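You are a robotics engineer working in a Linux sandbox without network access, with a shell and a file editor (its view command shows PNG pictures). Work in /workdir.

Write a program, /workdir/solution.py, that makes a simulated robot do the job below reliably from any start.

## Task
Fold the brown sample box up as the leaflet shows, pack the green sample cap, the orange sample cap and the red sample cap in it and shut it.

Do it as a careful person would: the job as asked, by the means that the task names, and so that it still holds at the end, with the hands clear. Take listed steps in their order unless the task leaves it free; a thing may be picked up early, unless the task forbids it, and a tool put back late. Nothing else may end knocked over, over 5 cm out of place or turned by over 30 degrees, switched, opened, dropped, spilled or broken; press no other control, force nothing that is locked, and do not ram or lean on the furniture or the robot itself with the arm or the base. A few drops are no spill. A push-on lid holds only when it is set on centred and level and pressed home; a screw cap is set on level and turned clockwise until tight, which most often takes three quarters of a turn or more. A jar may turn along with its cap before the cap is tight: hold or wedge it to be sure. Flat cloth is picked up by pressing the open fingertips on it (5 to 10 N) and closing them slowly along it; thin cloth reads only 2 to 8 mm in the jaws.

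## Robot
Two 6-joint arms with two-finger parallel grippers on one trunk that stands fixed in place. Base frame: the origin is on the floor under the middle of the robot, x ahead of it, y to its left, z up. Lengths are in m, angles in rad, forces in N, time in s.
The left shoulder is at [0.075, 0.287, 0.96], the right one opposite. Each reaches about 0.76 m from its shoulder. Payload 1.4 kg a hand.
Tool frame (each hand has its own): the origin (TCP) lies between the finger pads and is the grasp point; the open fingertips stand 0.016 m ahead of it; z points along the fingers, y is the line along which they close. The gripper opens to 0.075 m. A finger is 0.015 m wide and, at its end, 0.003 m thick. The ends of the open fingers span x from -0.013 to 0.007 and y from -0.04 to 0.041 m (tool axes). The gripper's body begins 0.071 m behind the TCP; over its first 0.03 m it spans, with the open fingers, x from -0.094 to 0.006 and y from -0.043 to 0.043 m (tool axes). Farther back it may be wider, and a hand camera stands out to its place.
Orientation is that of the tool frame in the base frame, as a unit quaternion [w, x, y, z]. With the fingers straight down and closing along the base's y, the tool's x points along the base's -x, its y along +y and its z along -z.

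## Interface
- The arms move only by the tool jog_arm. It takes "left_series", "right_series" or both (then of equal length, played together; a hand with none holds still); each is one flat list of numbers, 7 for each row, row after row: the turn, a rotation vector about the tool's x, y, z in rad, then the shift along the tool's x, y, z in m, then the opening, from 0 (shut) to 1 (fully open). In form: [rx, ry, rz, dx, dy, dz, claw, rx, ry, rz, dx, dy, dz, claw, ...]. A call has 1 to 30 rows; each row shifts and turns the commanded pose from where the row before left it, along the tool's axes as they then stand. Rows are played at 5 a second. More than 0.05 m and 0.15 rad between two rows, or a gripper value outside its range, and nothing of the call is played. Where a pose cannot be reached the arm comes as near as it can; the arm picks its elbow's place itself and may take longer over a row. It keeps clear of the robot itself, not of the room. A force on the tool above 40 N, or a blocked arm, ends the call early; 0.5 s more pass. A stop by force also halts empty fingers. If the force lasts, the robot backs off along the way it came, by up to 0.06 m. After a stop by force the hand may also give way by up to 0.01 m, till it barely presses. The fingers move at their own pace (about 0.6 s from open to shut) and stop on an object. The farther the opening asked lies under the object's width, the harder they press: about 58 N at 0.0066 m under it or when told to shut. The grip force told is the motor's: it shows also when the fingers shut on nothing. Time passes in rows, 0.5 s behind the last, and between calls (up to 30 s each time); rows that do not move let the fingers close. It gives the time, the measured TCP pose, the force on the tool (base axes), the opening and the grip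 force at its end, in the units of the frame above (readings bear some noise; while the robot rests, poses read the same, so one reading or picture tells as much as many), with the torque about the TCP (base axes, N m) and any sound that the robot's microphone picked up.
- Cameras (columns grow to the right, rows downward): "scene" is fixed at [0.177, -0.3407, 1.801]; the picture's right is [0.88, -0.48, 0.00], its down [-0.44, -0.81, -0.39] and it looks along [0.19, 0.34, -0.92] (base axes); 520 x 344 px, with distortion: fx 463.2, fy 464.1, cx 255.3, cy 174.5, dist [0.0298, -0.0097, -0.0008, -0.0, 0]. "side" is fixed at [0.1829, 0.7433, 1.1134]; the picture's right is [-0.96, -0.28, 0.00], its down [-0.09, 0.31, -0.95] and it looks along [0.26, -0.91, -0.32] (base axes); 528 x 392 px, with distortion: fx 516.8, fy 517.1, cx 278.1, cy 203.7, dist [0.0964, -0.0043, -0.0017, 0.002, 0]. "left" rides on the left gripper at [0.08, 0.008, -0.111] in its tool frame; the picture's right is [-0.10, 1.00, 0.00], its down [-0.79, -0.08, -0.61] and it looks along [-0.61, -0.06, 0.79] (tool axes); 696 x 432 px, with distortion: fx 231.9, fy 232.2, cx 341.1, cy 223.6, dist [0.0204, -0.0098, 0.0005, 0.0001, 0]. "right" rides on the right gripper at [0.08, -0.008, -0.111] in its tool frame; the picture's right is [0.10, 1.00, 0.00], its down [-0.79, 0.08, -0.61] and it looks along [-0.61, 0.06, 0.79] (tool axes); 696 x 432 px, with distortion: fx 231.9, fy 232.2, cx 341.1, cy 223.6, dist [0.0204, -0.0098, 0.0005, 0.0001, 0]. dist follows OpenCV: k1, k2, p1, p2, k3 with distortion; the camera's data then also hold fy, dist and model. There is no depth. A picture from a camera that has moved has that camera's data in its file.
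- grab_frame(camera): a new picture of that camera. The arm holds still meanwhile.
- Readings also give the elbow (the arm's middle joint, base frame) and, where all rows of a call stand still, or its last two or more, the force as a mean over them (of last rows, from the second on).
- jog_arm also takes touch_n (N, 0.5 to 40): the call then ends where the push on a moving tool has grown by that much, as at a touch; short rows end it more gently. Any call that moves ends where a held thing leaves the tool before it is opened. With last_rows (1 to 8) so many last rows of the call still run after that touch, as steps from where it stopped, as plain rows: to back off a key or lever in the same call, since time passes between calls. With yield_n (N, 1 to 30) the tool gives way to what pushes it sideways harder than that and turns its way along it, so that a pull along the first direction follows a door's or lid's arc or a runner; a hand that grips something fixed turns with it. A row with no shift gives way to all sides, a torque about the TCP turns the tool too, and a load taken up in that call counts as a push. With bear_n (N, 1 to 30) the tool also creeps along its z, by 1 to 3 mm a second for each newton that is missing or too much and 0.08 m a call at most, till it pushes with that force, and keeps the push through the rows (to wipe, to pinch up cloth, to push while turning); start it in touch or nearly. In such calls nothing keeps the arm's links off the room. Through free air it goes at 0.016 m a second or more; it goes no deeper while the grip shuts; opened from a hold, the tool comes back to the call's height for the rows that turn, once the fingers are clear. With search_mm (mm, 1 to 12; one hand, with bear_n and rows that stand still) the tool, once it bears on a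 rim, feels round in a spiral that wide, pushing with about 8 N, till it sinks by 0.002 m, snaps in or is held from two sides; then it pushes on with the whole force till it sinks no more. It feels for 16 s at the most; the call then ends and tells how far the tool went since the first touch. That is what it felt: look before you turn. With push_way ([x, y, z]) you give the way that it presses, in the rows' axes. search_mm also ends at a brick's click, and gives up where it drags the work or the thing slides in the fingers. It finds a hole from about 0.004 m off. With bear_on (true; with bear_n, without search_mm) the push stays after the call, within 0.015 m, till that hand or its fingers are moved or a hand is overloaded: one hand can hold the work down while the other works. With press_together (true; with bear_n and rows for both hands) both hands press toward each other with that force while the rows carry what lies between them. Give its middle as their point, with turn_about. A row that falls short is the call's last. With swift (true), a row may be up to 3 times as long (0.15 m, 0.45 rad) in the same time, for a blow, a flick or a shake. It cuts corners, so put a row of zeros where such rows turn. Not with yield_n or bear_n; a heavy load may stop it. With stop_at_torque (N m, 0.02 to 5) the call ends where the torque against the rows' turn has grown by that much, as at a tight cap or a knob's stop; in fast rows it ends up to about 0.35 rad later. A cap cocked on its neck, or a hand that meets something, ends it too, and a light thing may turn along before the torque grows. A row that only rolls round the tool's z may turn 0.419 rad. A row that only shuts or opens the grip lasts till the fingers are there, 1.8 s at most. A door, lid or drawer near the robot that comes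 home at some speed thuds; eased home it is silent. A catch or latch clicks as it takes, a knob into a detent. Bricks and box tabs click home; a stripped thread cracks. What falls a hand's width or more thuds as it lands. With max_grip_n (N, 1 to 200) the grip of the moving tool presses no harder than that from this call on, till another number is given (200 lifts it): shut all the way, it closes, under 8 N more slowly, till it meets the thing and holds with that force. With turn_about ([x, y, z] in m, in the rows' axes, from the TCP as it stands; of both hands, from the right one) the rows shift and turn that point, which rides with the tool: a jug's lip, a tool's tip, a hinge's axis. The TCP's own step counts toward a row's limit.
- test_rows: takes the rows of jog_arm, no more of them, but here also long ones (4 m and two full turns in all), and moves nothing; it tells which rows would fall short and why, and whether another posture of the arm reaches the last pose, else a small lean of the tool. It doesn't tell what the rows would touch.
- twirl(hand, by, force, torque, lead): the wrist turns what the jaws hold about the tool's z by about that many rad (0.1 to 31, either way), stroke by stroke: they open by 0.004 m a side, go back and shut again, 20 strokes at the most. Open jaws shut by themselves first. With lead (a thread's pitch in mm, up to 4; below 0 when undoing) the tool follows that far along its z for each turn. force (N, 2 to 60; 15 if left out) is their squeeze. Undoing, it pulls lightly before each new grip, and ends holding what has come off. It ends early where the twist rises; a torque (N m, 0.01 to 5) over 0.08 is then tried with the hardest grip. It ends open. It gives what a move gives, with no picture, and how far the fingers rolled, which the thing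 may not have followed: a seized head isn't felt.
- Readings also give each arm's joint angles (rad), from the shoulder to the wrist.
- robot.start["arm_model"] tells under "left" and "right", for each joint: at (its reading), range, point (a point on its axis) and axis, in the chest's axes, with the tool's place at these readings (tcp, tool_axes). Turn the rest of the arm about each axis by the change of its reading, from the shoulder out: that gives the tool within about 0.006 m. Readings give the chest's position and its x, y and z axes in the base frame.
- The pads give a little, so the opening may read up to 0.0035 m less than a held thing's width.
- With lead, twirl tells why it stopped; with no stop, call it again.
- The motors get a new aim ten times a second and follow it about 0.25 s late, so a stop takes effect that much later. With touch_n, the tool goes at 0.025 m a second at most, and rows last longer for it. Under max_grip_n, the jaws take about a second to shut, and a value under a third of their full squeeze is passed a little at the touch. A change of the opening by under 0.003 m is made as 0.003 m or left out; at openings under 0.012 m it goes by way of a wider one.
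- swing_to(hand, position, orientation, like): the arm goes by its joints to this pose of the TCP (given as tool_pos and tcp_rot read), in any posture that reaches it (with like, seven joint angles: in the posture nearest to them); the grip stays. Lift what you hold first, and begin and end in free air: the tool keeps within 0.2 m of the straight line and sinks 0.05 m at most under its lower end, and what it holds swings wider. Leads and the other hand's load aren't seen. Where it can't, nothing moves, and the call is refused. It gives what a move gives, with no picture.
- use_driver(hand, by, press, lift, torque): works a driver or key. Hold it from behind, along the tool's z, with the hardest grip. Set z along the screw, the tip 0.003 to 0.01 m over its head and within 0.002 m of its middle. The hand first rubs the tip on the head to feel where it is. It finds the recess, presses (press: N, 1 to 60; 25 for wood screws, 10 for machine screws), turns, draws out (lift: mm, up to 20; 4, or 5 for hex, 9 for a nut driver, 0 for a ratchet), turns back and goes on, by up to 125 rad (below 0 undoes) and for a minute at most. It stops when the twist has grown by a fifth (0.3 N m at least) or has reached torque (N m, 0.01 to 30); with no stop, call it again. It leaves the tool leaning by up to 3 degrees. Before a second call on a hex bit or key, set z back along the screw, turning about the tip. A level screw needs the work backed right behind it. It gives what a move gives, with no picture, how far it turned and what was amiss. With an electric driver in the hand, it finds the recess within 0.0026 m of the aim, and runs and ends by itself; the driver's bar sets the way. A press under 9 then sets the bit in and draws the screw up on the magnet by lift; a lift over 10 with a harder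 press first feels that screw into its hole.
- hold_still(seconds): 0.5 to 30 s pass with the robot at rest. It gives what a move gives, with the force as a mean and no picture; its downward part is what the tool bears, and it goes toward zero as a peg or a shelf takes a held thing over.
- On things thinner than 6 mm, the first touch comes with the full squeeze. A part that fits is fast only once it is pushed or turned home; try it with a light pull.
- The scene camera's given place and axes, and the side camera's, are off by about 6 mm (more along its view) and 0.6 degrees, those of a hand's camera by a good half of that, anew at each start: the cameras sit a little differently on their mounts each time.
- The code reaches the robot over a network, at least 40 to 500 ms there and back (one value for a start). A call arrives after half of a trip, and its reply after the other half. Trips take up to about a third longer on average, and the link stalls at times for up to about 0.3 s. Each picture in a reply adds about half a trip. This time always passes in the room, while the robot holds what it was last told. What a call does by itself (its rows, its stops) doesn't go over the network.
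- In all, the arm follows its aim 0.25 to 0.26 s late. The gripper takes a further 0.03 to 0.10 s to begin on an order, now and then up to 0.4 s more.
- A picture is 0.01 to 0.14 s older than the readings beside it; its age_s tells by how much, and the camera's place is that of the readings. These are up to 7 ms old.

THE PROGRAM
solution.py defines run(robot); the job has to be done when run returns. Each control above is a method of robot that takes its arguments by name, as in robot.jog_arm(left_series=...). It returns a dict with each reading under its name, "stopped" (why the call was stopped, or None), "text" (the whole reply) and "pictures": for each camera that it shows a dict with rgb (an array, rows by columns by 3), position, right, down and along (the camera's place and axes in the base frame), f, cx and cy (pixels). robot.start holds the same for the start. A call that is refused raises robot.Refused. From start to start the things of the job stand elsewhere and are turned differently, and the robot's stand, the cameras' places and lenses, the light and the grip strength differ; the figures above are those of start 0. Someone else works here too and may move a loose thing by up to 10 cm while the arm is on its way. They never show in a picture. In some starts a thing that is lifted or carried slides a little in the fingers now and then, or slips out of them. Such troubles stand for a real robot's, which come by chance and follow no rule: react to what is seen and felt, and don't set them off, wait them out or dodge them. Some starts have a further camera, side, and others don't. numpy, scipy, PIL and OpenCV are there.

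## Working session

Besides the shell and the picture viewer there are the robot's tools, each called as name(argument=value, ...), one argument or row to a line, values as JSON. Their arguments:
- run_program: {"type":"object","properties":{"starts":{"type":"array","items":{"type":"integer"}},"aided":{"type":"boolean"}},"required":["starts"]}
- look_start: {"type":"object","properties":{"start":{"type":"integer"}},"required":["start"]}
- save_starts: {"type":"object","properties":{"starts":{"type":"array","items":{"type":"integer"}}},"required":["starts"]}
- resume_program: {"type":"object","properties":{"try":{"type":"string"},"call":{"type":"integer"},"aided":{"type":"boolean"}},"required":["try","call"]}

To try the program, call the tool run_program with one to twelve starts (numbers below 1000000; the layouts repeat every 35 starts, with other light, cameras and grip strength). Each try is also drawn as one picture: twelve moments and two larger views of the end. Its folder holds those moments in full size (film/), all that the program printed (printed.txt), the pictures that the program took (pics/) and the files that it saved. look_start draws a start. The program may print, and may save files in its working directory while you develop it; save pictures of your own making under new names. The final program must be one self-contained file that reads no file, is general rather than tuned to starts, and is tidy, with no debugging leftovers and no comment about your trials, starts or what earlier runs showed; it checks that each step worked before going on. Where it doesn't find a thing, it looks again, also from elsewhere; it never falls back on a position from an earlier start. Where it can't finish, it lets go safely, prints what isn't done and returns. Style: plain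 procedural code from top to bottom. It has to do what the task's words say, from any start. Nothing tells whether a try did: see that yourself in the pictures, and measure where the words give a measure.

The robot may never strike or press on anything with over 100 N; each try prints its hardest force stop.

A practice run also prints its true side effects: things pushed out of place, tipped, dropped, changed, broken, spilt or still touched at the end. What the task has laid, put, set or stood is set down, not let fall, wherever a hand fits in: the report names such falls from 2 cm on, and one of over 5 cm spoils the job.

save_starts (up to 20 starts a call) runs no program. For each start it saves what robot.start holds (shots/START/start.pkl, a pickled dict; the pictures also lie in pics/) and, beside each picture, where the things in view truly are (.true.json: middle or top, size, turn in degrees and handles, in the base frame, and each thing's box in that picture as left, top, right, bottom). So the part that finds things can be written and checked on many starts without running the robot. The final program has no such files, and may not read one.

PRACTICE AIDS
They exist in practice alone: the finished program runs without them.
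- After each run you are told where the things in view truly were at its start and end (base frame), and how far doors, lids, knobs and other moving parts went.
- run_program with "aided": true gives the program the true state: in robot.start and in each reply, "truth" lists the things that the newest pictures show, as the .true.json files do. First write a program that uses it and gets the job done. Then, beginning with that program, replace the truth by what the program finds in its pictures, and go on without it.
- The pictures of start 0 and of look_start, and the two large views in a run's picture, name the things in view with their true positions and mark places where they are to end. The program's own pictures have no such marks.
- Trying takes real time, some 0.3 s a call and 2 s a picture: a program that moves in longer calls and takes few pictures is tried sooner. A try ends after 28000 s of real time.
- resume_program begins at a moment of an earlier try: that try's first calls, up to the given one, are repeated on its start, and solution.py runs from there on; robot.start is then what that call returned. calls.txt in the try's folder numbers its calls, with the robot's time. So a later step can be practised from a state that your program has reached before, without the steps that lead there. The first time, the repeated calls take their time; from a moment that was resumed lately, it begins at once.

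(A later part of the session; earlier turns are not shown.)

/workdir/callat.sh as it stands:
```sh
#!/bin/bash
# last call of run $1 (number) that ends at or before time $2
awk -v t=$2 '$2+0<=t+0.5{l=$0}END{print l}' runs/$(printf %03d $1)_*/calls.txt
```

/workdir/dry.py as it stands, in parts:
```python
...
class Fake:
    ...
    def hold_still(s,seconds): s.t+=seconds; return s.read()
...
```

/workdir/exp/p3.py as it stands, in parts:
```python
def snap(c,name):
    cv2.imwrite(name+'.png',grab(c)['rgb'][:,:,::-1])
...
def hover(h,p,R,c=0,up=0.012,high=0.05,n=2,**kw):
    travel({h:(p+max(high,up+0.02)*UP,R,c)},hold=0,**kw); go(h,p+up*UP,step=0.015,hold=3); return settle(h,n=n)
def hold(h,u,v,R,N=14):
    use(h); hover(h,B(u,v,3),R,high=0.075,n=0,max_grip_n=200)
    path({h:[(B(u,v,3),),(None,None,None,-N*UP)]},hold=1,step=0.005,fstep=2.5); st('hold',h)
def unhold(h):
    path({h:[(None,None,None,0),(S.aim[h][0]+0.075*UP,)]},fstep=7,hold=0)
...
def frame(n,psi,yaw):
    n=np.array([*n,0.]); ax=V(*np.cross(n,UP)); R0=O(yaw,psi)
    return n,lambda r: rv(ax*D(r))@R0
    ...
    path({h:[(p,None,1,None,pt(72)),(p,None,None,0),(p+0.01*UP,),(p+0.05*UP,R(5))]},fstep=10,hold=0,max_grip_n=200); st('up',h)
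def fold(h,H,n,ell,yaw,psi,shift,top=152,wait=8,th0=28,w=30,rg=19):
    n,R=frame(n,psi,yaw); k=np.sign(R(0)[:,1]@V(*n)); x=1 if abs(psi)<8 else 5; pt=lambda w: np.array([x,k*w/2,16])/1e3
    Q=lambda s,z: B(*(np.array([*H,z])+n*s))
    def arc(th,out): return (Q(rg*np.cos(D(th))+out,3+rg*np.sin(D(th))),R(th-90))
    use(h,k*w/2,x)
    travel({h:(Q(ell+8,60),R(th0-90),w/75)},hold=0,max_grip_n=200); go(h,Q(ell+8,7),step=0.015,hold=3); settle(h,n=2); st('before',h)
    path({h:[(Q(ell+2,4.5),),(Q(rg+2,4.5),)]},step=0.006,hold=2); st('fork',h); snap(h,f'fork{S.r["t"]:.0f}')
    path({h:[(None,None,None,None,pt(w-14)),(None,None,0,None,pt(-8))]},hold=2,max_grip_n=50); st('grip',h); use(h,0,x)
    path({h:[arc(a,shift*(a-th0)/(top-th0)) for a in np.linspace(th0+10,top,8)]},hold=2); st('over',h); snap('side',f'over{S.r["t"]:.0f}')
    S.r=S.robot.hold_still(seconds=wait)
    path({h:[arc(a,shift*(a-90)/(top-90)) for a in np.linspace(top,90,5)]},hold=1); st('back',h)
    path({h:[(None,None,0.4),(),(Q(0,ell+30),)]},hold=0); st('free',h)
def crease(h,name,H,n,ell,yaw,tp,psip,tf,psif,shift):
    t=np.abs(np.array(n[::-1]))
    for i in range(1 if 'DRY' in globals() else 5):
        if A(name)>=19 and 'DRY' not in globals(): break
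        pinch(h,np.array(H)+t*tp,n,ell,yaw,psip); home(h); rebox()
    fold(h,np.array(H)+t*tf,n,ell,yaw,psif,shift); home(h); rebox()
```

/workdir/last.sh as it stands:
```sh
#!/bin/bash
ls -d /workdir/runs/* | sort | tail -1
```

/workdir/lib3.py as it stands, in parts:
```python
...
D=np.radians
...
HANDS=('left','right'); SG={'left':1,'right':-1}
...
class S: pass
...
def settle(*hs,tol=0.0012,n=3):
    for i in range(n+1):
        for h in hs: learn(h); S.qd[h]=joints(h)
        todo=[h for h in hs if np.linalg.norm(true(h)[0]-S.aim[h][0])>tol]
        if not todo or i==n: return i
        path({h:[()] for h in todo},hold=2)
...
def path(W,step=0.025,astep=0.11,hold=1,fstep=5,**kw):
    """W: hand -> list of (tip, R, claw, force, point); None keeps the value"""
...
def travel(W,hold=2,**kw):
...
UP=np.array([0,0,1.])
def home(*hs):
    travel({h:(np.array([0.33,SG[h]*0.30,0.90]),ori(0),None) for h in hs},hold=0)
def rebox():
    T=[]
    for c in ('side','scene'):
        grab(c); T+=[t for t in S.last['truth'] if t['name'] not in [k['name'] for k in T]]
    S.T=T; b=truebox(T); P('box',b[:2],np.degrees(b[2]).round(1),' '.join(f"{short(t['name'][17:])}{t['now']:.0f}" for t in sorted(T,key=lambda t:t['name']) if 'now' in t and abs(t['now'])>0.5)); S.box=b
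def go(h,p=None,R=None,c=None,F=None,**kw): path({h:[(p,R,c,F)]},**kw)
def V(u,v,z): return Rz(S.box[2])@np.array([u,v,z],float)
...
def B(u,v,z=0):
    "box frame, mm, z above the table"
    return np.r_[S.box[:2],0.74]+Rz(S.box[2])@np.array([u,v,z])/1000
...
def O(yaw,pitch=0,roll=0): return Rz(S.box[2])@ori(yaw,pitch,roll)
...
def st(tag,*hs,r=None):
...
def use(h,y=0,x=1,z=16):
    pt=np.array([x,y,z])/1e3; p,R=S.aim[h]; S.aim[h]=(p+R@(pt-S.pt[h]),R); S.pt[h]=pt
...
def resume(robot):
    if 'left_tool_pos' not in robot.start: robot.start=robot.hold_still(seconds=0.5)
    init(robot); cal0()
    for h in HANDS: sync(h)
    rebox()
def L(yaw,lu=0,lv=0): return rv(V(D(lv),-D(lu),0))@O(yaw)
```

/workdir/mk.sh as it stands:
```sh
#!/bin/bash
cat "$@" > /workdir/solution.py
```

```bash
cd /workdir
./callat.sh 31 174; cat >> exp/p3.py <<'E'
def take(h,p,R,w=30,grip=40):
    use(h); hover(h,p,R,c=w/75,up=0.03,n=1,max_grip_n=200); go(h,p,step=0.012,hold=2); go(h,c=0,hold=2,max_grip_n=grip); st('take',h)
def leave(h,w=30,up=0.05):
    p,R=S.aim[h]; path({h:[(None,None,w/75),(),(p-R[:,2]*up,)]},hold=0,max_grip_n=200)
def ear(h,s,e,a0,top=152,r=33,wait=8,psi=0):
    def arc(a,k=1): d=np.array([e*np.cos(D(a)),-s*np.sin(D(a))]); return (B(*(np.array([e*63.2,s*102.2])+r*d),24),L(np.degrees(np.arctan2(d[1],d[0])),psi*np.clip(1-a/90,0,1)))
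    take(h,arc(a0/2-5)[0],arc(a0)[1],w=40)
    path({h:[arc(a) for a in np.linspace(a0+10,top,9)]},hold=2,astep=0.14); st('over',h); snap('scene',f'ear{S.r["t"]:.0f}')
    S.r=S.robot.hold_still(seconds=wait)
    path({h:[arc(a) for a in np.linspace(top,90,4)]},hold=1,astep=0.14); st('back',h); leave(h); st('free',h)
E
cat > exp/e23.py <<'E'
def run(robot):
    resume(robot)
    for h,o,s in (('left','right',1),('right','left',-1)):
        take(o,B(0,-s*102,22),O(0)); ear(h,s,-1,22); ear(h,s,1,0,top=143,psi=10); leave(o); home(*HANDS); rebox()
E
./mk.sh lib3.py exp/p3.py exp/e23.py; python dry.py 0.3744 0.0147 3.1
```

```text
84 173.7 s grab_frame
take       t21 arms 111 plate 0 table 101 joint 11  <<<
over       t26 arms 18 plate 6 table 100 joint 18  <<<
back       t37 arms 18 plate 95 table 100 joint 46
take       t49 arms 23 plate 127 table 96 joint 37
over       t56 arms -10 plate 131 table 97 joint 12  <<<
back       t67 arms -9 plate 131 table 101 joint 12  <<<
free       t69 arms -9 plate 131 table 101 joint 26  <<<
take       t84 arms -8 plate 117 table 100 joint 22  <<<
take       t96 arms 106 plate 11 table 100 joint 7
over       t101 arms 16 plate 16 table 100 joint 14
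back       t112 arms 16 plate 110 table 100 joint 39
take       t124 arms 21 plate 117 table 97 joint 28
over       t131 arms -8 plate 117 table 98 joint 11  <<<
back       t143 arms -8 plate 117 table 100 joint 11  <<<
free       t145 arms -8 plate 117 table 100 joint 17  <<<
end        t150 arms -7 plate 117 table 100 joint 19  <<<
dry ok 150
```

```bash
cd /workdir; cat > exp/e23.py <<'E'
def run(robot):
    resume(robot)
    for h,o,s in (('left','right',1),('right','left',-1)):
        hold(o,-5,-s*60,L(0,5,s*27),N=8); ear(h,s,-1,22); ear(h,s,1,0,top=143,psi=10); home(h); unhold(o); home(o); rebox()
E
./mk.sh lib3.py exp/p3.py exp/e23.py; python dry.py 0.3744 0.0147 3.1
```

```text
take       t20 arms 124 plate 0 table 43 joint 11  <<<
over       t25 arms 55 plate 6 table 43 joint 18  <<<
take       t98 arms 120 plate 11 table 44 joint 7
dry ok 155
```

```bash
cd /workdir; sed -i 's/ear(h,s,-1,22)/ear(h,s,-1,24,psi=-9)/' exp/e23.py; ./mk.sh lib3.py exp/p3.py exp/e23.py; python dry.py 0.3744 0.0147 3.1
```

```text
dry ok 155
```

resume_program(
  try="031_start0",
  call=84,
  aided=true,
)

```text
start 0: the program ran to its end; ended at 341 s after 59 calls; force stops 0; side effects: none; picture: runs/032_start0/film.png
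truly, at the start (base frame, m): brown sample box middle [0.378, 0.014, 0.741], turned -88.0 degrees; sample cap middle [0.31, 0.229, 0.753], turned -104.0 degrees; brown sample box inside top [0.38, 0.014, 0.743], turned -88.0 degrees; sample cap middle [0.351, -0.22, 0.753], turned 77.0 degrees; sample cap middle [0.515, -0.219, 0.753], turned 14.0 degrees; brown sample box left front ear middle [0.285, 0.133, 0.741], turned to 0.0 degrees (shut 90.0, open 0.0); brown sample box wall top middle [0.267, 0.01, 0.741], turned to -0.0 degrees (shut 90.0, open 0.0); brown sample box inner wall middle [0.244, 0.009, 0.741], turned to 0.0 degrees (shut 90.0, open 0.0); brown sample box front wall middle [0.291, 0.011, 0.741], turned to -0.0 degrees (shut 90.0, open 0.0); brown sample box left side middle [0.374, 0.136, 0.741], turned to 0.0 degrees (shut 90.0, open 0.0); brown sample box right front ear middle [0.294, -0.111, 0.741], turned to 0.0 degrees (shut 90.0, open 0.0); brown sample box left back ear middle [0.46, 0.139, 0.741], turned to 0.0 degrees (shut 90.0, open 0.0); brown sample box back wall middle [0.465, 0.017, 0.741], turned to -0.0 degrees (shut 90.0, open 0.0); brown sample box right side middle [0.383, -0.108, 0.741], turned to 0.0 degrees (shut 90.0, open 0.0); brown sample box right back ear middle [0.469, -0.104, 0.741], turned to 0.0 degrees (shut 90.0, open 0.0); brown sample box left lid wing middle [0.546, 0.133, 0.741], turned to 0.0 degrees (shut 90.0, open 0.0)
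truly, at the end (base frame, m): brown sample box middle [0.369, 0.015, 0.741], turned -88.0 degrees; sample cap middle [0.248, 0.419, 0.753], turned -133.0 degrees; brown sample box inside top [0.37, 0.015, 0.743], turned -88.0 degrees; sample cap middle [0.459, -0.331, 0.753], turned 77.0 degrees; sample cap middle [0.515, -0.219, 0.753], turned 14.0 degrees; brown sample box left side middle [0.364, 0.119, 0.762], turned to 84.8 degrees (shut 90.0, open 0.0); brown sample box left front ear middle [0.303, 0.09, 0.764], turned to 91.0 degrees (shut 90.0, open 0.0); brown sample box right side middle [0.373, -0.087, 0.762], turned to 88.7 degrees (shut 90.0, open 0.0); brown sample box left back ear middle [0.431, 0.098, 0.764], turned to 84.4 degrees (shut 90.0, open 0.0); brown sample box right front ear middle [0.309, -0.064, 0.763], turned to 90.2 degrees (shut 90.0, open 0.0); brown sample box right back ear middle [0.437, -0.061, 0.762], turned to 86.1 degrees (shut 90.0, open 0.0); brown sample box left lid wing middle [0.536, 0.135, 0.742], turned to 0.3 degrees (shut 90.0, open 0.0); brown sample box front wall middle [0.282, 0.012, 0.742], turned to 0.1 degrees (shut 90.0, open 0.0); brown sample box wall top middle [0.258, 0.011, 0.742], turned to 1.0 degrees (shut 90.0, open 0.0); brown sample box inner wall middle [0.234, 0.01, 0.742], turned to -0.0 degrees (shut 90.0, open 0.0); brown sample box right lid wing middle [0.545, -0.09, 0.742], turned to 0.3 degrees (shut 90.0, open 0.0)
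truly, parts that move: brown sample box left front ear turns from 90 (shut) to 0 (open) degrees: 0 at the start, -28.9 to 152.9 on the way, 91 at the end; brown sample box wall top turns from 90 (shut) to 0 (open) degrees: -0 at the start, -0 to 1.1 on the way, 1 at the end; brown sample box inner wall turns from 90 (shut) to 0 (open) degrees: 0 at the start, 0 to 0 on the way, -0 at the end; brown sample box front wall turns from 90 (shut) to 0 (open) degrees: -0 at the start, -0 to 0.4 on the way, 0.1 at the end; brown sample box left side turns from 90 (shut) to 0 (open) degrees: 0 at the start, 0 to 148.4 on the way, 84.8 at the end; brown sample box right front ear turns from 90 (shut) to 0 (open) degrees: 0 at the start, -29.4 to 151.6 on the way, 90.2 at the end; brown sample box left back ear turns from 90 (shut) to 0 (open) degrees: 0 at the start, -29.6 to 142.3 on the way, 84.4 at the end; brown sample box back wall turns from 90 (shut) to 0 (open) degrees: -0 at the start, -0.4 to 0.3 on the way, 0 at the end
```

```bash
cd /workdir; cat $(./last.sh)/out.txt
```

```text
box [0.3744 0.0147] 3.1 LBE-14 LFE-14 LS88 RBE-14 RFE-14 RS88
hold       t185 r[ -7.6 -61.2   2.9] e[-2.6 -1.2 -0.1] r[0.1 0.3 0.1] w0 g44 F[-1. -0. 10.] LFE-14 LS88 RBE-14 RFE-14 RS88 box[ 0. -0.] -0.0
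take       t198 l[-93.9  92.1  22.7] e[ 2.  -6.  -1.3] r[-1.2 -0.6 -0.7] w2 g36 F[-0. -0.  2.] LBE-14 LFE24 LS90 RBE-14 RFE-14 RS87 box[0. 2.] -0.6
over       t203 l[-30.6  87.6  22. ] e[ 3.5  0.9 -2. ] r[ 0.5 -0.8 -0.3] w2 g36 F[ 1. -2. -1.] LBE-14 LFE152 LS92 RBE-14 RFE-14 RS87 WT1 box[0. 2.] -0.6
back       t216 l[-61.7  68.   22.3] e[ 1.5 -1.2 -1.7] r[-0.  -0.2  0.5] w2 g36 F[ 2. -3. -2.] LBE-14 LFE92 LS92 RBE-14 RFE-14 RS86 WT1 box[-1.  3.] -0.0
free       t217 l[-54.9  62.3  75.4] e[ 8.3 -6.9  1.4] r[-1.4 -1.6 -0.3] w30 g0 F[ 0. -0. -2.] LBE-14 LFE91 LS88 RBE-14 RFE-14 RS86 WT1 box[-1.  3.] -0.0
take       t230 l[ 97.3 104.2  24.9] e[ 1.2 -0.9  0.9] r[-0.3 -0.  -0.2] w2 g36 F[ 0. -1.  3.] LBE-1 LS89 RBE-14 RFE-14 RS86 WT1 box[-1.  3.] -0.0
over       t236 l[37.2 83.9 25.8] e[0.4 1.5 1.8] r[-0.2  0.5  1.1] w2 g36 F[ 5. -2.  1.] LBE142 LFE91 LS92 RBE-14 RFE-14 RS86 WT1 box[-2.  4.] 1.0
back       t248 l[61.6 73.4 24.9] e[-1.6  4.2  0.9] r[ 0.6  0.7 -0.7] w2 g36 F[-5.  4.  0.] LBE91 LFE91 LS92 RBE-14 RFE-14 RS86 WT1 box[-2.  4.] 1.2
free       t251 l[68.5 67.  74.6] e[ 5.3 -2.2  0.6] r[-0.8 -1.1 -0. ] w30 g0 F[-1.  1. -1.] LBE84 LS89 RBE-14 RFE-14 RS86 WT1 box[-2.  4.] 1.1
box [0.3718 0.0184] 3.9 LBE84 LFE91 LS89 RBE-14 RFE-14 RS86 WT1
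hold       t267 l[-5.7 61.7  2.5] e[-0.7  1.7 -0.5] r[-0.4  0.2  0.1] w0 g43 F[-1.  1. 12.] LBE84 LFE91 LS89 RFE-14 RS86 WT1 box[0. 0.] 0.0
take       t280 r[-96.8 -90.4  24.1] e[-0.8  7.8  0.1] r[ 1.  -0.2  1.7] w2 g36 F[-1.  0.  3.] LBE84 LFE91 LS87 RBE-14 RFE23 RS91 WT1 box[ 1. -1.] 0.7
over       t285 r[-25.5 -84.4  23.7] e[ 8.6  2.3 -0.3] r[ 0.8 -1.8  1. ] w2 g36 F[-2. -2. -0.] LBE84 LFE91 LS87 RBE-14 RFE151 RS91 WT1 box[ 0. -2.] 0.0
back       t297 r[-60.9 -62.1  23.7] e[ 2.3  7.1 -0.3] r[ 1.4 -0.6 -0.3] w2 g36 F[ 3.  5. -1.] LBE84 LFE91 LS86 RBE-14 RFE91 RS92 WT1 box[-1. -2.] -0.3
free       t299 r[-58.5 -64.1  73.5] e[ 4.7  5.1 -0.5] r[ 1.  -0.9  0.5] w30 g0 F[-1.  1. -1.] LBE84 LFE91 LS86 RBE-14 RFE90 RS88 WT1 box[-1. -2.] -0.3
take       t311 r[  93.5 -104.7   18.7] e[-2.6  0.4 -5.3] r[ 0.3  0.6 -0.3] w2 g36 F[-1.  0.  2.] LBE84 LFE91 LS86 RS90 WT1 box[-0. -3.] -0.3
over       t318 r[ 32.8 -91.2  20.2] e[-4.1 -8.8 -3.8] r[-0.6  1.5 -1.5] w2 g36 F[ 6.  1. -2.] LBE84 LFE91 LS85 RBE144 RFE90 RS92 WT1 box[-7. -5.] -3.6
back       t330 r[ 59.7 -77.8  19.5] e[-3.5 -8.6 -4.5] r[-0.9  1.4 -0.1] w2 g36 F[-6. -7. -1.] LBE84 LFE91 LS85 RBE91 RFE90 RS92 WT1 box[-3. -3.] -1.4
free       t332 r[ 69.5 -72.1  72.7] e[ 6.3 -2.9 -1.3] r[ 0.5 -0.5 -0.8] w30 g0 F[-0. -1. -1.] LBE84 LFE91 LS85 RBE86 RS89 WT1 box[-3. -3.] -1.6
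box [0.3689 0.0152] 2.3 LBE84 LFE91 LS85 RBE86 RFE90 RS89 WT1
```

```bash
cd /workdir
tail -1 runs/032_start0/calls.txt; cat >> exp/p3.py <<'E'
def carry(h,pt,yaw,goal,psi=0):
    take(h,B(*pt),O(yaw,psi)); b0=S.box.copy(); W=[]
    for t in np.linspace(0.1,1,10):
        S.box=b0+(np.array([goal[0],goal[1],D(goal[2])])-b0)*t; W.append((B(*pt)+0.002*UP,O(yaw,psi)))
    path({h:W},hold=2); st('carried',h); leave(h)
E
sed -i 's/def fold(h,H,n,ell,yaw,psi,shift,top=152,wait=8,th0=28,w=30,rg=19):/def fold(h,H,n,ell,yaw,psi,shift,top=152,wait=8,th0=28,w=30,rg=19,lift=0,rest=90):/; s/3+rg\*np.sin(D(th))),R(th-90))/3+rg*np.sin(D(th))+lift*np.clip((th-th0)\/(top-th0),0,1)),R(th-90))/; s/(a-90)\/(top-90)) for a in np.linspace(top,90,5)/(a-rest)\/(top-rest)) for a in np.linspace(top,rest,5)/; s/(Q(0,ell+30),)/(Q(0,ell+30+lift),)/; s/def crease(h,name,H,n,ell,yaw,tp,psip,tf,psif,shift):/def crease(h,name,H,n,ell,yaw,tp,psip,tf,psif,shift,**kw):/; s/yaw,psif,shift); home/yaw,psif,shift,**kw); home/; s/if A(name)>=19/if sum(A(k) for k in name.split(","))>=19/' exp/p3.py
cat > exp/e24.py <<'E'
def run(robot):
    resume(robot)
    carry('right',(0,-102,22),0,(0.38,0.0,97),psi=12); home('right'); rebox()
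    if 'DRY' in globals(): S.box=np.array([0.38,0.0,D(97)])
    crease('left','lid flap',(230.5,0),(1,0),32,-90,0,0,-25,12,50)
    crease('right','inner wall,wall top',(-111,0),(-1,0),43.5,-90,10,3,15,20,40,lift=18)
E
./mk.sh lib3.py exp/p3.py exp/e24.py; python dry.py 0.3689 0.0152 2.3
```

```text
143 340.8 s grab_frame
grip       t48 arms 539 plate 83 table 2 joint 25  <<<
over       t54 arms 305 plate 84 table 13 joint 14
back       t66 arms 305 plate 99 table 13 joint 14
grip       t99 arms 426 plate 102 table 2 joint 28  <<<
over       t105 arms 165 plate 82 table 19 joint 6
back       t117 arms 165 plate 82 table 31 joint 6
dry ok 122
```

```bash
cd /workdir; cat > exp/e24.py <<'E'
def run(robot):
    resume(robot)
    carry('right',(0,-102,22),0,(0.38,0.0,99),psi=12); home('right'); rebox()
    if 'DRY' in globals(): S.box=np.array([0.38,0.0,D(99)])
    crease('right','inner wall,wall top',(-111,0),(-1,0),43.5,-90,10,3,15,20,45,lift=25)
    crease('left','lid flap',(230.5,0),(1,0),32,-90,0,0,-10,15,60)
E
./mk.sh lib3.py exp/p3.py exp/e24.py; python dry.py 0.3689 0.0152 2.3
```

```text
press      t28 arms 187 plate 118 table 46 joint 4  <<<
grip       t49 arms 441 plate 110 table 2 joint 28  <<<
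grip       t99 arms 536 plate 52 table 2 joint 25  <<<
over       t106 arms 306 plate 53 table 13 joint 20
back       t118 arms 306 plate 71 table 13 joint 20
dry ok 122
```

resume_program(
  try="032_start0",
  call=143,
  aided=true,
)

```text
start 0: the program ran to its end; ended at 554 s after 105 calls; force stops 0; side effects: none; picture: runs/033_start0/film.png
truly, at the start (base frame, m): brown sample box middle [0.378, 0.014, 0.741], turned -88.0 degrees; sample cap middle [0.31, 0.229, 0.753], turned -104.0 degrees; brown sample box inside top [0.38, 0.014, 0.743], turned -88.0 degrees; sample cap middle [0.351, -0.22, 0.753], turned 77.0 degrees; sample cap middle [0.515, -0.219, 0.753], turned 14.0 degrees; brown sample box left front ear middle [0.285, 0.133, 0.741], turned to 0.0 degrees (shut 90.0, open 0.0); brown sample box wall top middle [0.267, 0.01, 0.741], turned to -0.0 degrees (shut 90.0, open 0.0); brown sample box inner wall middle [0.244, 0.009, 0.741], turned to 0.0 degrees (shut 90.0, open 0.0); brown sample box front wall middle [0.291, 0.011, 0.741], turned to -0.0 degrees (shut 90.0, open 0.0); brown sample box left side middle [0.374, 0.136, 0.741], turned to 0.0 degrees (shut 90.0, open 0.0); brown sample box right front ear middle [0.294, -0.111, 0.741], turned to 0.0 degrees (shut 90.0, open 0.0); brown sample box left back ear middle [0.46, 0.139, 0.741], turned to 0.0 degrees (shut 90.0, open 0.0); brown sample box back wall middle [0.465, 0.017, 0.741], turned to -0.0 degrees (shut 90.0, open 0.0); brown sample box right side middle [0.383, -0.108, 0.741], turned to 0.0 degrees (shut 90.0, open 0.0); brown sample box right back ear middle [0.469, -0.104, 0.741], turned to 0.0 degrees (shut 90.0, open 0.0); brown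 sample box left lid wing middle [0.546, 0.133, 0.741], turned to 0.0 degrees (shut 90.0, open 0.0)
truly, at the end (base frame, m): brown sample box middle [0.382, 0.005, 0.742], turned 9.0 degrees; sample cap middle [0.248, 0.419, 0.753], turned -133.0 degrees; brown sample box inside top [0.382, 0.007, 0.743], turned 9.0 degrees; sample cap middle [0.459, -0.331, 0.753], turned 77.0 degrees; sample cap middle [0.515, -0.219, 0.753], turned 14.0 degrees; brown sample box lid flap middle [0.347, 0.233, 0.758], turned to 90.3 degrees (shut 90.0, open 0.0); brown sample box lid middle [0.356, 0.172, 0.742], turned to 0.0 degrees (shut 90.0, open 0.0); brown sample box left lid wing middle [0.245, 0.158, 0.742], turned to 1.0 degrees (shut 90.0, open 0.0); brown sample box right lid wing middle [0.467, 0.192, 0.742], turned to 0.4 degrees (shut 90.0, open 0.0); brown sample box inner wall middle [0.399, -0.107, 0.768], turned to 1.3 degrees (shut 90.0, open 0.0); brown sample box back wall middle [0.369, 0.091, 0.742], turned to -0.0 degrees (shut 90.0, open 0.0); brown sample box wall top middle [0.398, -0.102, 0.745], turned to 74.7 degrees (shut 90.0, open 0.0); brown sample box left front ear middle [0.314, -0.069, 0.764], turned to 89.9 degrees (shut 90.0, open 0.0); brown sample box left back ear middle [0.293, 0.058, 0.764], turned to 83.5 degrees (shut 90.0, open 0.0); brown sample box right back ear middle [0.45, 0.081, 0.763], turned to 85.1 degrees (shut 90.0, open 0.0); brown sample box front wall middle [0.395, -0.081, 0.742], turned to 0.7 degrees (shut 90.0, open 0.0)
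truly, parts that move: brown sample box left front ear turns from 90 (shut) to 0 (open) degrees: 0 at the start, -13.6 to 152.9 on the way, 89.9 at the end; brown sample box wall top turns from 90 (shut) to 0 (open) degrees: -0 at the start, -0 to 127.5 on the way, 74.7 at the end; brown sample box inner wall turns from 90 (shut) to 0 (open) degrees: 0 at the start, -0.8 to 13.5 on the way, 1.3 at the end; brown sample box front wall turns from 90 (shut) to 0 (open) degrees: -0 at the start, -0.1 to 9.8 on the way, 0.7 at the end; brown sample box left side turns from 90 (shut) to 0 (open) degrees: 0 at the start, 0 to 92.5 on the way, 84.8 at the end; brown sample box right front ear turns from 90 (shut) to 0 (open) degrees: 0 at the start, -13.8 to 151.6 on the way, 89.1 at the end; brown sample box left back ear turns from 90 (shut) to 0 (open) degrees: 0 at the start, -14 to 142.3 on the way, 83.5 at the end; brown sample box back wall turns from 90 (shut) to 0 (open) degrees: -0 at the start, -0.1 to 2.9 on the way, -0 at the end
```

```bash
cd /workdir; cat $(./last.sh)/out.txt | sed -E 's/ [LR][BF]E[0-9]+//g'
```

```text
box [0.3689 0.0152] 2.3 LS85 RS89 WT1
take       t355 r[   0.4 -102.2   20.7] e[ 0.4 -0.2 -1.3] r[-0.1 -0.1  0. ] w2 g36 F[-1.  0.  2.] RS90 WT1 box[-0. -0.] 0.2
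carried    t360 r[   2.9 -110.1   36.6] e[ 2.9 -8.1 12.6] r[ 1.4 -1.7 -0.6] w2 g36 F[-5. -3.  1.] RS88 WT1 box[ 2. -6.] -1.4 z10 tilt5
box [ 0.38  -0.001] 97.8 WT1
press      t376 r[-91.8  10.2   1.5] e[-3.3  0.2 -1.5] r[-1.7 -0.4 -0.5] w72 g0 F[-1.  1. 20.] LS85 RS89 WT1 box[-0. -0.] -0.1
pinch      t377 r[-92.6  10.9   0.9] e[-4.1  0.9 -2.1] r[-1.5  0.2 -0.3] w61 g7 F[-3. -2. 18.] LS85 RS89 WT1 box[-4. -0.] 0.1
rolled     t380 r[-95.3  10.7  -1. ] e[-6.8  0.7 -4. ] r[-1.3  0.6 -0.3] w39 g0 F[-2. -5. 16.] IW-1 LS85 RS89 WT10 box[-1. -1.] 0.1
up         t383 r[-93.    9.6  51.7] e[-4.5 -0.4 -1.3] r[-1.8  0.  -0.8] w75 g0 F[4. 2. 0.] IW-1 LS85 RS89 WT10 box[-0. -0.] 0.1
box [ 0.38  -0.001] 97.8 IW-1 WT10
press      t394 r[-91.2  12.8   1.1] e[-2.7  2.8 -1.9] r[-1.6  0.1  0.2] w72 g0 F[-2.  1. 19.] IW-1 LS85 RS89 WT10 box[-0. -0.] 0.1
pinch      t395 r[-92.7  12.7   1. ] e[-4.2  2.7 -2. ] r[-1.6  0.5  0.3] w61 g6 F[-3. -2. 19.] IW-1 LS85 RS89 WT10 box[-4. -0.] 0.1
rolled     t397 r[-96.8  11.7   2.2] e[-8.3  1.7 -0.8] r[-0.6  1.2 -0.1] w50 g5 F[-3. -5. 18.] IW14 LS85 RS89 WT42 box[-3. -1.] 0.1
up         t400 r[-92.9  10.1  51.7] e[-4.4  0.1 -1.3] r[-1.6 -0.1 -0.5] w75 g0 F[ 5.  3. -1.] LS85 RS89 WT16 box[ 3. -1.] 0.1
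box [0.38  0.002] 97.8 WT16
press      t414 r[-89.5   9.5   2.1] e[-1.  -0.5 -0.9] r[-0.9 -0.3  0.2] w71 g0 F[-1.  3. 20.] LS85 RS89 WT16 box[-0. -0.] 0.1
pinch      t415 r[-94.3   9.3   0.8] e[-5.8 -0.7 -2.2] r[-1.5 -0.2  0.1] w59 g5 F[-2. -1. 17.] LS85 RS88 WT16 box[-4. -0.] 0.1
rolled     t418 r[-97.6   9.8   1.1] e[-9.1 -0.2 -1.9] r[-1.1  0.6 -0.2] w44 g4 F[ 0. -5. 15.] IW10 LS85 RS88 WT47 box[-0. -1.] 0.1
up         t420 r[-93.8   7.5  53.8] e[-5.3 -2.5  0.8] r[-1.7 -0.5 -0.9] w75 g0 F[ 5.  2. -0.] LS85 RS88 WT20 box[ 5. -1.] -0.1
box [0.38  0.007] 97.8 WT20
before     t432 r[-162.6   14.9    6.5] e[-0.1 -0.1 -0.5] r[-0.   0.   0.2] w30 g0 F[ 2. -1. -2.] LS85 RS88 WT20 box[-0. -0.] -0.1
fork       t435 r[-131.    15.6    5.2] e[1.  0.6 0.7] r[ 0.3 -0.4  0.5] w30 g0 F[ 1. -2.  2.] LS85 RS88 WT20 box[-0. -0.] -0.1
grip       t437 r[-128.1   15.9   14.4] e[3.9 0.9 9.9] r[2.8 0.7 0.8] w2 g58 F[-2.  2.  4.] IW4 LS85 RS88 WT21 box[-1.  1.] 0.1
over       t443 r[-136.7   17.1   35.3] e[ 2.5  2.1 -1.6] r[ 0.8  0.8 -0.3] w2 g57 F[-2. -4.  2.] BW3 FW10 IW11 LS85 RS88 WT126 box[-53.   3.] -1.2 z6 tilt4
back       t456 r[-111.6   14.9   34.3] e[-0.6 -0.1 -0.2] r[-0.1  0.7 -0.4] w2 g58 F[ 4.  3. -2.] BW2 FW3 IW2 LS85 RS88 WT83 box[-4.  1.] -0.4 z4 tilt2
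free       t459 r[-107.8    8.1  100.2] e[ 3.2 -6.9  1.7] r[ 1.4 -0.9 -0.2] w30 g0 F[-0. -0. -2.] FW1 IW1 LS85 RS88 WT75 box[-2.  1.] -0.1
box [0.3793 0.005 ] 97.3 FW1 IW1 LLW1 WT75
press      t472 l[198.4  -0.1   2. ] e[ 1.9 -0.1 -1. ] r[ 1.4 -0.2 -0.1] w71 g0 F[ 0. -3. 19.] IW1 LLW1 LS85 RS88 WT75 box[-0. -0.] 0.2
pinch      t474 l[203.4   0.3   0.9] e[ 6.9  0.3 -2.1] r[ 2.   0.3 -0.2] w60 g12 F[-3.  1. 18.] IW1 LLW1 LS85 RS88 WT75 box[3. 0.] 0.1
rolled     t476 l[199.5  -1.    0.3] e[ 3.  -1.  -2.7] r[-0.3  0.1 -0.8] w40 g0 F[-3.  3. 17.] IW1 LLW1 LS85 LF5 RS88 WT75 box[ 4. -0.] 0.3
up         t478 l[201.4  -0.3  52.5] e[ 4.9 -0.3 -0.5] r[1.4 0.1 0.7] w75 g0 F[ 4. -1.  0.] IW1 LLW1 LS85 LF5 RS88 WT75 box[ 3. -0.] 0.1
box [0.379 0.008] 97.8 FW1 IW1 LLW1 LF5 WT75
press      t491 l[198.3  -0.    2.4] e[ 1.8 -0.  -0.6] r[1.1 0.3 0.1] w72 g0 F[ 1. -4. 18.] IW1 LLW1 LS85 LF5 RS88 WT75 box[-0. -0.] -0.3
pinch      t492 l[203.3   0.6   1.1] e[ 6.8  0.6 -1.9] r[ 1.9  0.3 -0.2] w60 g8 F[-2.  0. 18.] IW1 LLW1 LS85 LF5 RS88 WT75 box[ 3. -0.] -0.1
rolled     t495 l[201.8  -0.7   0.4] e[ 5.3 -0.7 -2.6] r[ 0.1  0.1 -1.2] w40 g0 F[-3.  3. 16.] IW1 LLW1 LS85 LF8 RS88 WT75 box[ 2. -0.] -0.4
up         t497 l[200.8  -2.1  53.4] e[ 4.3 -2.1  0.4] r[1.5 0.1 0.9] w75 g0 F[ 5. -1. -0.] IW1 LLW1 LS85 LF8 RS88 WT75 box[ 1. -0.] -0.1
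box [0.379 0.009] 97.8 FW1 IW1 LLW1 LF8 WT75
press      t509 l[200.1   1.5   1.2] e[ 3.6  1.5 -1.8] r[2.1 0.2 0.5] w72 g0 F[ 2. -4. 19.] IW1 LLW1 LS85 LF8 RS88 WT75 box[-0.  0.] -0.1
pinch      t510 l[203.1   2.    0.8] e[ 6.6  2.  -2.2] r[2.1 0.3 0.4] w62 g12 F[-2.  0. 18.] IW1 LLW1 LS85 LF8 RS88 WT75 box[ 4. -0.] -0.1
rolled     t513 l[203.7   1.1   2.3] e[ 7.2  1.1 -0.7] r[ 1.1  0.7 -0.4] w46 g3 F[-2.  4. 16.] IW1 LLW1 LS85 LF68 RS88 WT75 box[ 2. -0.] -0.1
up         t516 l[202.4   1.   51.6] e[ 5.9  1.  -1.4] r[1.6 0.2 0.8] w75 g0 F[ 3. -0. -0.] IW1 LLW1 LS85 LF33 RS88 WT75 box[-6. -0.] -0.1
box [0.38  0.003] 97.8 FW1 IW1 LLW1 LF33 WT75
before     t525 l[270.9 -10.7   6.8] e[ 0.4 -0.7 -0.2] r[ 0.2 -0.1 -0.1] w30 g0 F[-2. -2.  2.] FW1 IW1 LLW1 LF33 WT75 box[0. 0.] 0.0
fork       t527 l[252.7  -8.3   3.4] e[ 1.2  1.7 -1.1] r[-0.4  0.4  0.1] w30 g0 F[ 2.  2. -3.] IW1 LLW1 LF33 RS88 WT75 box[-0. -0.] -0.3
grip       t530 l[248.1 -10.4  13.4] e[-3.4 -0.4  8.9] r[-2.7 -0.1  0.1] w2 g34 F[-1. -2.  4.] IW1 LLW1 LF24 RS88 WT75 box[-0.  0.] -0.3
over       t536 l[274.9 -10.4  14.6] e[ 1.2 -0.4  2.7] r[ 0.3  0.6 -0.2] w2 g58 F[-2.  3.  3.] LLW1 LS85 LF151 RS88 box[64. -4.] 1.3
back       t549 l[232.9  -9.8  23. ] e[2.4 0.2 1. ] r[ 0.7 -0.1  0.5] w2 g58 F[ 4. -1.  0.] IW1 LLW1 LS85 LF90 RS88 WT75 box[ 2. -2.] 1.0
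free       t551 l[227.2 -13.   62. ] e[-3.3 -3.  -0. ] r[-1.1 -1.2 -0.2] w30 g0 F[-1. -0. -2.] IW1 LLW1 LS85 LF90 RS88 WT75 box[ 2. -2.] 0.7
box [0.382 0.005] 98.6 FW1 IW1 LLW1 LF90 WT75
```

```bash
cd /workdir
./callat.sh 33 424.5; cat >> exp/p3.py <<'E'
def chain(f,t,i,r,off=0):
    "point on the inner wall, (inward, up) from the front crease"
    d=lambda a: np.array([-np.cos(D(a)),np.sin(D(a))]); a=f+t+i; m=np.array([-np.sin(D(a)),-np.cos(D(a))])
    return np.array([0,1.5])+41*d(f)+6.8*d(f+t)+r*d(a)+off*m,m
def frontup(h,v,psi,th0=28,w=30):
    n,R=frame((-1,0),psi,-90); k=np.sign(R(0)[:,1]@V(*n)); x=5; pt=lambda w: np.array([x,k*w/2,16])/1e3
    Q=lambda s,z: B(-66.7+s,v,z)
    use(h,k*w/2,x)
    travel({h:(Q(-96,60),R(th0-90),w/75)},hold=0,max_grip_n=200); go(h,Q(-96,7),step=0.015,hold=3); settle(h,n=2); st('before',h)
    path({h:[(Q(-90,4.5),),(Q(-66,4.5),)]},step=0.006,hold=2); st('fork',h)
    path({h:[(None,None,None,None,pt(w-14)),(None,None,0,None,pt(-8))]},hold=2,max_grip_n=50); st('grip',h); use(h,0,x)
    def arc(f,t,F): p,m=chain(f,t,0,15); return (Q(*p),R(f+t-90),None,V(np.sin(D(f)),0,np.cos(D(f)))*F)
    path({h:[arc(f,22,3.5) for f in np.linspace(12,94,8)]},hold=2); st('up',h); snap('side','frontup')
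    S.r=S.robot.hold_still(seconds=6)
    path({h:[arc(f,22,0) for f in np.linspace(90,55,4)]},hold=1); st('back',h); leave(h,up=0.045); st('free',h)
def rollover(h,v,psi,r=24):
    n,R=frame((-1,0),psi,-90); k=-np.sign(R(0)[:,1]@V(*n)); x=5; pt=lambda w: np.array([x,k*(w/2+1.5),16])/1e3
    def wp(f,t,i,lean,w,F,off=3):
        p,m=chain(f,t,i,r,off); return (B(-66.7+p[0],v,p[1]),R(-lean),w/75,-V(m[0],0,m[1])*F,pt(w))
    a=wp(52,20,0,50,45,0,14); use(h,k*24,x); go(h,a[0]+V(-0.02,0,0.04),a[1],a[2],hold=0); go(h,a[0],hold=2); st('start',h)
    path({h:[wp(55,20,0,50,45,0),wp(72,22,0,48,45,1.5),wp(90,25,0,45,45,3)]},step=0.012,hold=1); st('upright',h)
    path({h:[wp(90,42,0,42,45,4.5),wp(90,60,0,38,45,4.5),wp(90,75,0,30,42,4.5),wp(90,90,0,22,39,4.5)]},step=0.01,hold=1); st('level',h); snap('side','level')
    path({h:[wp(90,90,15,15,35,4.5),wp(90,90,30,8,32,4),wp(90,90,45,3,27,3.5)]},step=0.008,hold=1,max_grip_n=30); st('down',h); snap('side','down')
    path({h:[wp(90,90,60,0,22,3),wp(90,90,75,0,16,2),wp(90,90,90,0,9,2)]},step=0.008,hold=1); st('in',h)
    go(h,c=0,hold=2); st('squeezed',h); snap(h,'squeezed')
    go(h,F=0,hold=0); leave(h,w=35); st('free',h)
E
cat > exp/e25.py <<'E'
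def run(robot):
    resume(robot)
    hold('left',15,-10,L(-110,-33,-8),N=16)
    frontup('right',12,18); rollover('right',5,12); home('right'); unhold('left'); home('left'); rebox()
E
./mk.sh lib3.py exp/p3.py exp/e25.py; python dry.py 0.38 0.007 97.8 -v
```

```text
187 423.8 s grab_frame
hold       t9 arms 286 plate 77 table 18 joint 32
before     t15 arms 191 plate 77 table 18 joint 27
fork       t18 arms 164 plate 77 table 18 joint 28
grip       t20 arms 169 plate 77 table 3 joint 28  <<<
up         t24 arms -14 plate 77 table 18 joint 30  <<<
back       t33 arms 10 plate 77 table 18 joint 33  <<<
free       t35 arms 115 plate 77 table 18 joint 58
start      t39 arms 136 plate 77 table 18 joint 38
upright    t42 arms 93 plate 77 table 18 joint 41
level      t45 arms 83 plate 77 table 18 joint 53
down       t47 arms 68 plate 77 table 18 joint 50
in         t49 arms 61 plate 77 table 18 joint 48
squeezed   t51 arms 62 plate 77 table 18 joint 52
free       t54 arms 62 plate 77 table 18 joint 44
end        t62 arms 113 plate 77 table 18 joint 22
dry ok 62
```

```bash
cd /workdir; sed -i 's/arc(f,22,3.5) for f in np.linspace(12,94,8)/arc(f,20-f\/10,3.5) for f in np.linspace(12,93,8)/; s/arc(f,22,0) for f/arc(f,20-f\/10,0) for f/; s/a=wp(52,20,0/a=wp(52,16,0/' exp/p3.py; sed -i "s/hold('left',15,-10,L(-110,-33,-8)/hold('left',25,-25,L(-110,-38,-8)/" exp/e25.py; ./mk.sh lib3.py exp/p3.py exp/e25.py; python dry.py 0.38 0.007 97.8
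```

```text
hold       t9 arms 308 plate 88 table 10 joint 33
before     t15 arms 212 plate 88 table 10 joint 27
fork       t18 arms 185 plate 88 table 10 joint 28
grip       t20 arms 189 plate 88 table 3 joint 28  <<<
up         t24 arms 57 plate 88 table 10 joint 29
back       t33 arms 75 plate 88 table 10 joint 45
free       t35 arms 142 plate 88 table 10 joint 56
start      t39 arms 167 plate 88 table 10 joint 38
upright    t42 arms 115 plate 88 table 10 joint 41
level      t44 arms 105 plate 88 table 10 joint 53
down       t47 arms 93 plate 88 table 10 joint 50
in         t49 arms 86 plate 88 table 10 joint 48
squeezed   t51 arms 87 plate 88 table 10 joint 52
free       t54 arms 87 plate 88 table 10 joint 44
end        t62 arms 134 plate 88 table 10 joint 22
dry ok 62
```

resume_program(
  try="033_start0",
  call=187,
  aided=true,
)

```text
start 0: the program ran to its end; ended at 491 s after 35 calls; force stops 0; side effects: none; picture: runs/034_start0/film.png
truly, at the start (base frame, m): brown sample box middle [0.378, 0.014, 0.741], turned -88.0 degrees; sample cap middle [0.31, 0.229, 0.753], turned -104.0 degrees; brown sample box inside top [0.38, 0.014, 0.743], turned -88.0 degrees; sample cap middle [0.351, -0.22, 0.753], turned 77.0 degrees; sample cap middle [0.515, -0.219, 0.753], turned 14.0 degrees; brown sample box left front ear middle [0.285, 0.133, 0.741], turned to 0.0 degrees (shut 90.0, open 0.0); brown sample box wall top middle [0.267, 0.01, 0.741], turned to -0.0 degrees (shut 90.0, open 0.0); brown sample box inner wall middle [0.244, 0.009, 0.741], turned to 0.0 degrees (shut 90.0, open 0.0); brown sample box front wall middle [0.291, 0.011, 0.741], turned to -0.0 degrees (shut 90.0, open 0.0); brown sample box left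 side middle [0.374, 0.136, 0.741], turned to 0.0 degrees (shut 90.0, open 0.0); brown sample box right front ear middle [0.294, -0.111, 0.741], turned to 0.0 degrees (shut 90.0, open 0.0); brown sample box left back ear middle [0.46, 0.139, 0.741], turned to 0.0 degrees (shut 90.0, open 0.0); brown sample box back wall middle [0.465, 0.017, 0.741], turned to -0.0 degrees (shut 90.0, open 0.0); brown sample box right side middle [0.383, -0.108, 0.741], turned to 0.0 degrees (shut 90.0, open 0.0); brown sample box right back ear middle [0.469, -0.104, 0.741], turned to 0.0 degrees (shut 90.0, open 0.0); brown sample box left lid wing middle [0.546, 0.133, 0.741], turned to 0.0 degrees (shut 90.0, open 0.0)
truly, at the end (base frame, m): brown sample box middle [0.382, 0.003, 0.741], turned 6.0 degrees; sample cap middle [0.248, 0.419, 0.753], turned -133.0 degrees; brown sample box inside top [0.381, 0.005, 0.743], turned 6.0 degrees; sample cap middle [0.459, -0.331, 0.753], turned 77.0 degrees; sample cap middle [0.515, -0.219, 0.753], turned 14.0 degrees; brown sample box lid flap middle [0.354, 0.248, 0.742], turned to -0.0 degrees (shut 90.0, open 0.0); brown sample box lid middle [0.362, 0.171, 0.742], turned to -0.1 degrees (shut 90.0, open 0.0); brown sample box left lid wing middle [0.251, 0.161, 0.742], turned to 0.3 degrees (shut 90.0, open 0.0); brown sample box right lid wing middle [0.474, 0.187, 0.742], turned to 0.3 degrees (shut 90.0, open 0.0); brown sample box wall top middle [0.392, -0.087, 0.777], turned to 56.3 degrees (shut 90.0, open 0.0); brown sample box inner wall middle [0.39, -0.071, 0.794], turned to 28.5 degrees (shut 90.0, open 0.0); brown sample box back wall middle [0.372, 0.09, 0.742], turned to 0.1 degrees (shut 90.0, open 0.0); brown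 sample box left front ear middle [0.313, -0.069, 0.763], turned to 88.8 degrees (shut 90.0, open 0.0); brown sample box left back ear middle [0.296, 0.06, 0.762], turned to 83.7 degrees (shut 90.0, open 0.0); brown sample box front wall middle [0.39, -0.076, 0.758], turned to 52.4 degrees (shut 90.0, open 0.0); brown sample box right back ear middle [0.452, 0.077, 0.762], turned to 85.3 degrees (shut 90.0, open 0.0)
truly, parts that move: brown sample box left front ear turns from 90 (shut) to 0 (open) degrees: 0 at the start, 0 to 99 on the way, 88.8 at the end; brown sample box wall top turns from 90 (shut) to 0 (open) degrees: -0 at the start, -0 to 98.5 on the way, 56.3 at the end; brown sample box inner wall turns from 90 (shut) to 0 (open) degrees: 0 at the start, -3 to 55.2 on the way, 28.5 at the end; brown sample box front wall turns from 90 (shut) to 0 (open) degrees: -0 at the start, -0.1 to 91 on the way, 52.4 at the end; brown sample box left side turns from 90 (shut) to 0 (open) degrees: 0 at the start, 0 to 90.8 on the way, 88.6 at the end; brown sample box right front ear turns from 90 (shut) to 0 (open) degrees: 0 at the start, 0 to 96.8 on the way, 88.8 at the end; brown sample box left back ear turns from 90 (shut) to 0 (open) degrees: 0 at the start, 0 to 84.4 on the way, 83.7 at the end; brown sample box back wall turns from 90 (shut) to 0 (open) degrees: -0 at the start, -0.1 to 0.4 on the way, 0.1 at the end
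```

```bash
cd /workdir; cat $(./last.sh)/out.txt | sed -E 's/ [LR]BE[0-9]+//g'
```

```text
box [0.38  0.007] 97.8 LFE90 WT20
hold       t436 l[ 26.4 -19.9   2. ] e[ 1.4  5.1 -1. ] r[-0.8  1.8 -0.5] w0 g43 F[-4.  2. 21.] LFE90 LS85 RFE90 RS88 WT20 box[-3. -1.] -0.4
before     t444 r[-162.1   14.5    6.3] e[ 0.6  2.5 -0.7] r[0.  0.7 0.1] w30 g0 F[-2.  1.  0.] LFE90 LS85 RFE90 RS88 WT20 box[-3. -1.] -0.4
fork       t446 r[-131.5   15.3    4.8] e[1.2 3.3 0.3] r[0.1 0.5 0.4] w30 g0 F[ 2. -1. -1.] LFE90 LS85 RFE90 RS88 WT20 box[-3. -1.] -0.3
grip       t448 r[-126.6   11.8   12.8] e[ 6.1 -0.2  8.3] r[2.2 1.1 0.7] w2 g58 F[-3.  3.  4.] IW5 LFE90 LS85 RFE90 RS88 WT21 box[-3. -2.] -0.3
up         t452 r[-61.4  12.6  62.1] e[-2.   0.6 -1.5] r[ 0.5  1.  -0.8] w2 g58 F[-1. -8.  0.] FW90 IW-3 LFE90 LS85 RFE90 RS88 WT17 box[-4. -0.] -1.3
back       t462 r[-101.8   13.6   51.8] e[-4.   1.6 -3.7] r[-1.2  0.5 -1.1] w2 g58 F[ 5.  3. -1.] FW51 LFE90 LS85 RFE90 RS88 WT20 box[-4. -0.] -1.5
free       t464 r[-109.    20.2   97.6] e[ 3.9 -5.7  2. ] r[ 0.7 -1.4 -0.3] w30 g0 F[ 2.  3. -0.] FW51 LFE90 LS85 RFE90 RS88 WT20 box[-4. -0.] -1.5
start      t468 r[-115.8    9.8   54.4] e[ 0.6  4.8 -2.7] r[0.2 0.8 0.3] w45 g0 F[ 0. -1.  1.] FW51 LFE90 LS85 RFE90 RS88 WT20 box[-4. -0.] -1.5
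upright    t470 r[-53.6  11.3  69.7] e[ 2.8  6.3 -2. ] r[0.6 0.8 1. ] w45 g0 F[-2. -2. -2.] FW91 IW2 LFE91 LS85 RFE90 RS88 WT27 box[-4. -0.] -1.5
level      t472 r[-39.   10.9  42.9] e[-3.1  5.9 -2.6] r[-0.6  1.4  0.6] w39 g0 F[-5. -4.  6.] FW91 IW11 LFE99 LS87 RFE97 RS88 WT80 box[-4. -0.] -1.5
down       t475 r[-43.    9.6  33.8] e[-2.1  4.6  6.1] r[0.  1.4 0.6] w28 g2 F[-5. -3.  7.] FW91 IW12 LFE94 LS91 RFE94 RS91 WT98 box[-4. -0.] -1.5
in         t477 r[-58.7   8.7  33. ] e[-1.8  3.7 14.5] r[-0.1  1.2 -0.3] w14 g18 F[-1.  2. 12.] FW91 IW46 LFE93 LS91 RFE93 RS91 WT98 box[-4. -0.] -1.5
squeezed   t479 r[-60.1   8.4  32.9] e[-3.2  3.4 14.4] r[-0.3  1.2 -0.4] w13 g26 F[-1.  2. 12.] FW91 IW55 LFE92 LS91 RFE92 RS91 WT98 box[-4. -0.] -1.5
free       t482 r[-54.6   7.6  67.7] e[ 2.3 -7.8  0.3] r[ 0.4 -0.9  0.3] w35 g0 F[-0. -0. -1.] FW53 IW28 LFE89 LS89 RFE89 RS89 WT57 box[-4. -0.] -1.5
box [0.3817 0.003 ] 96.5 FW52 IW28 LFE89 WT56
```

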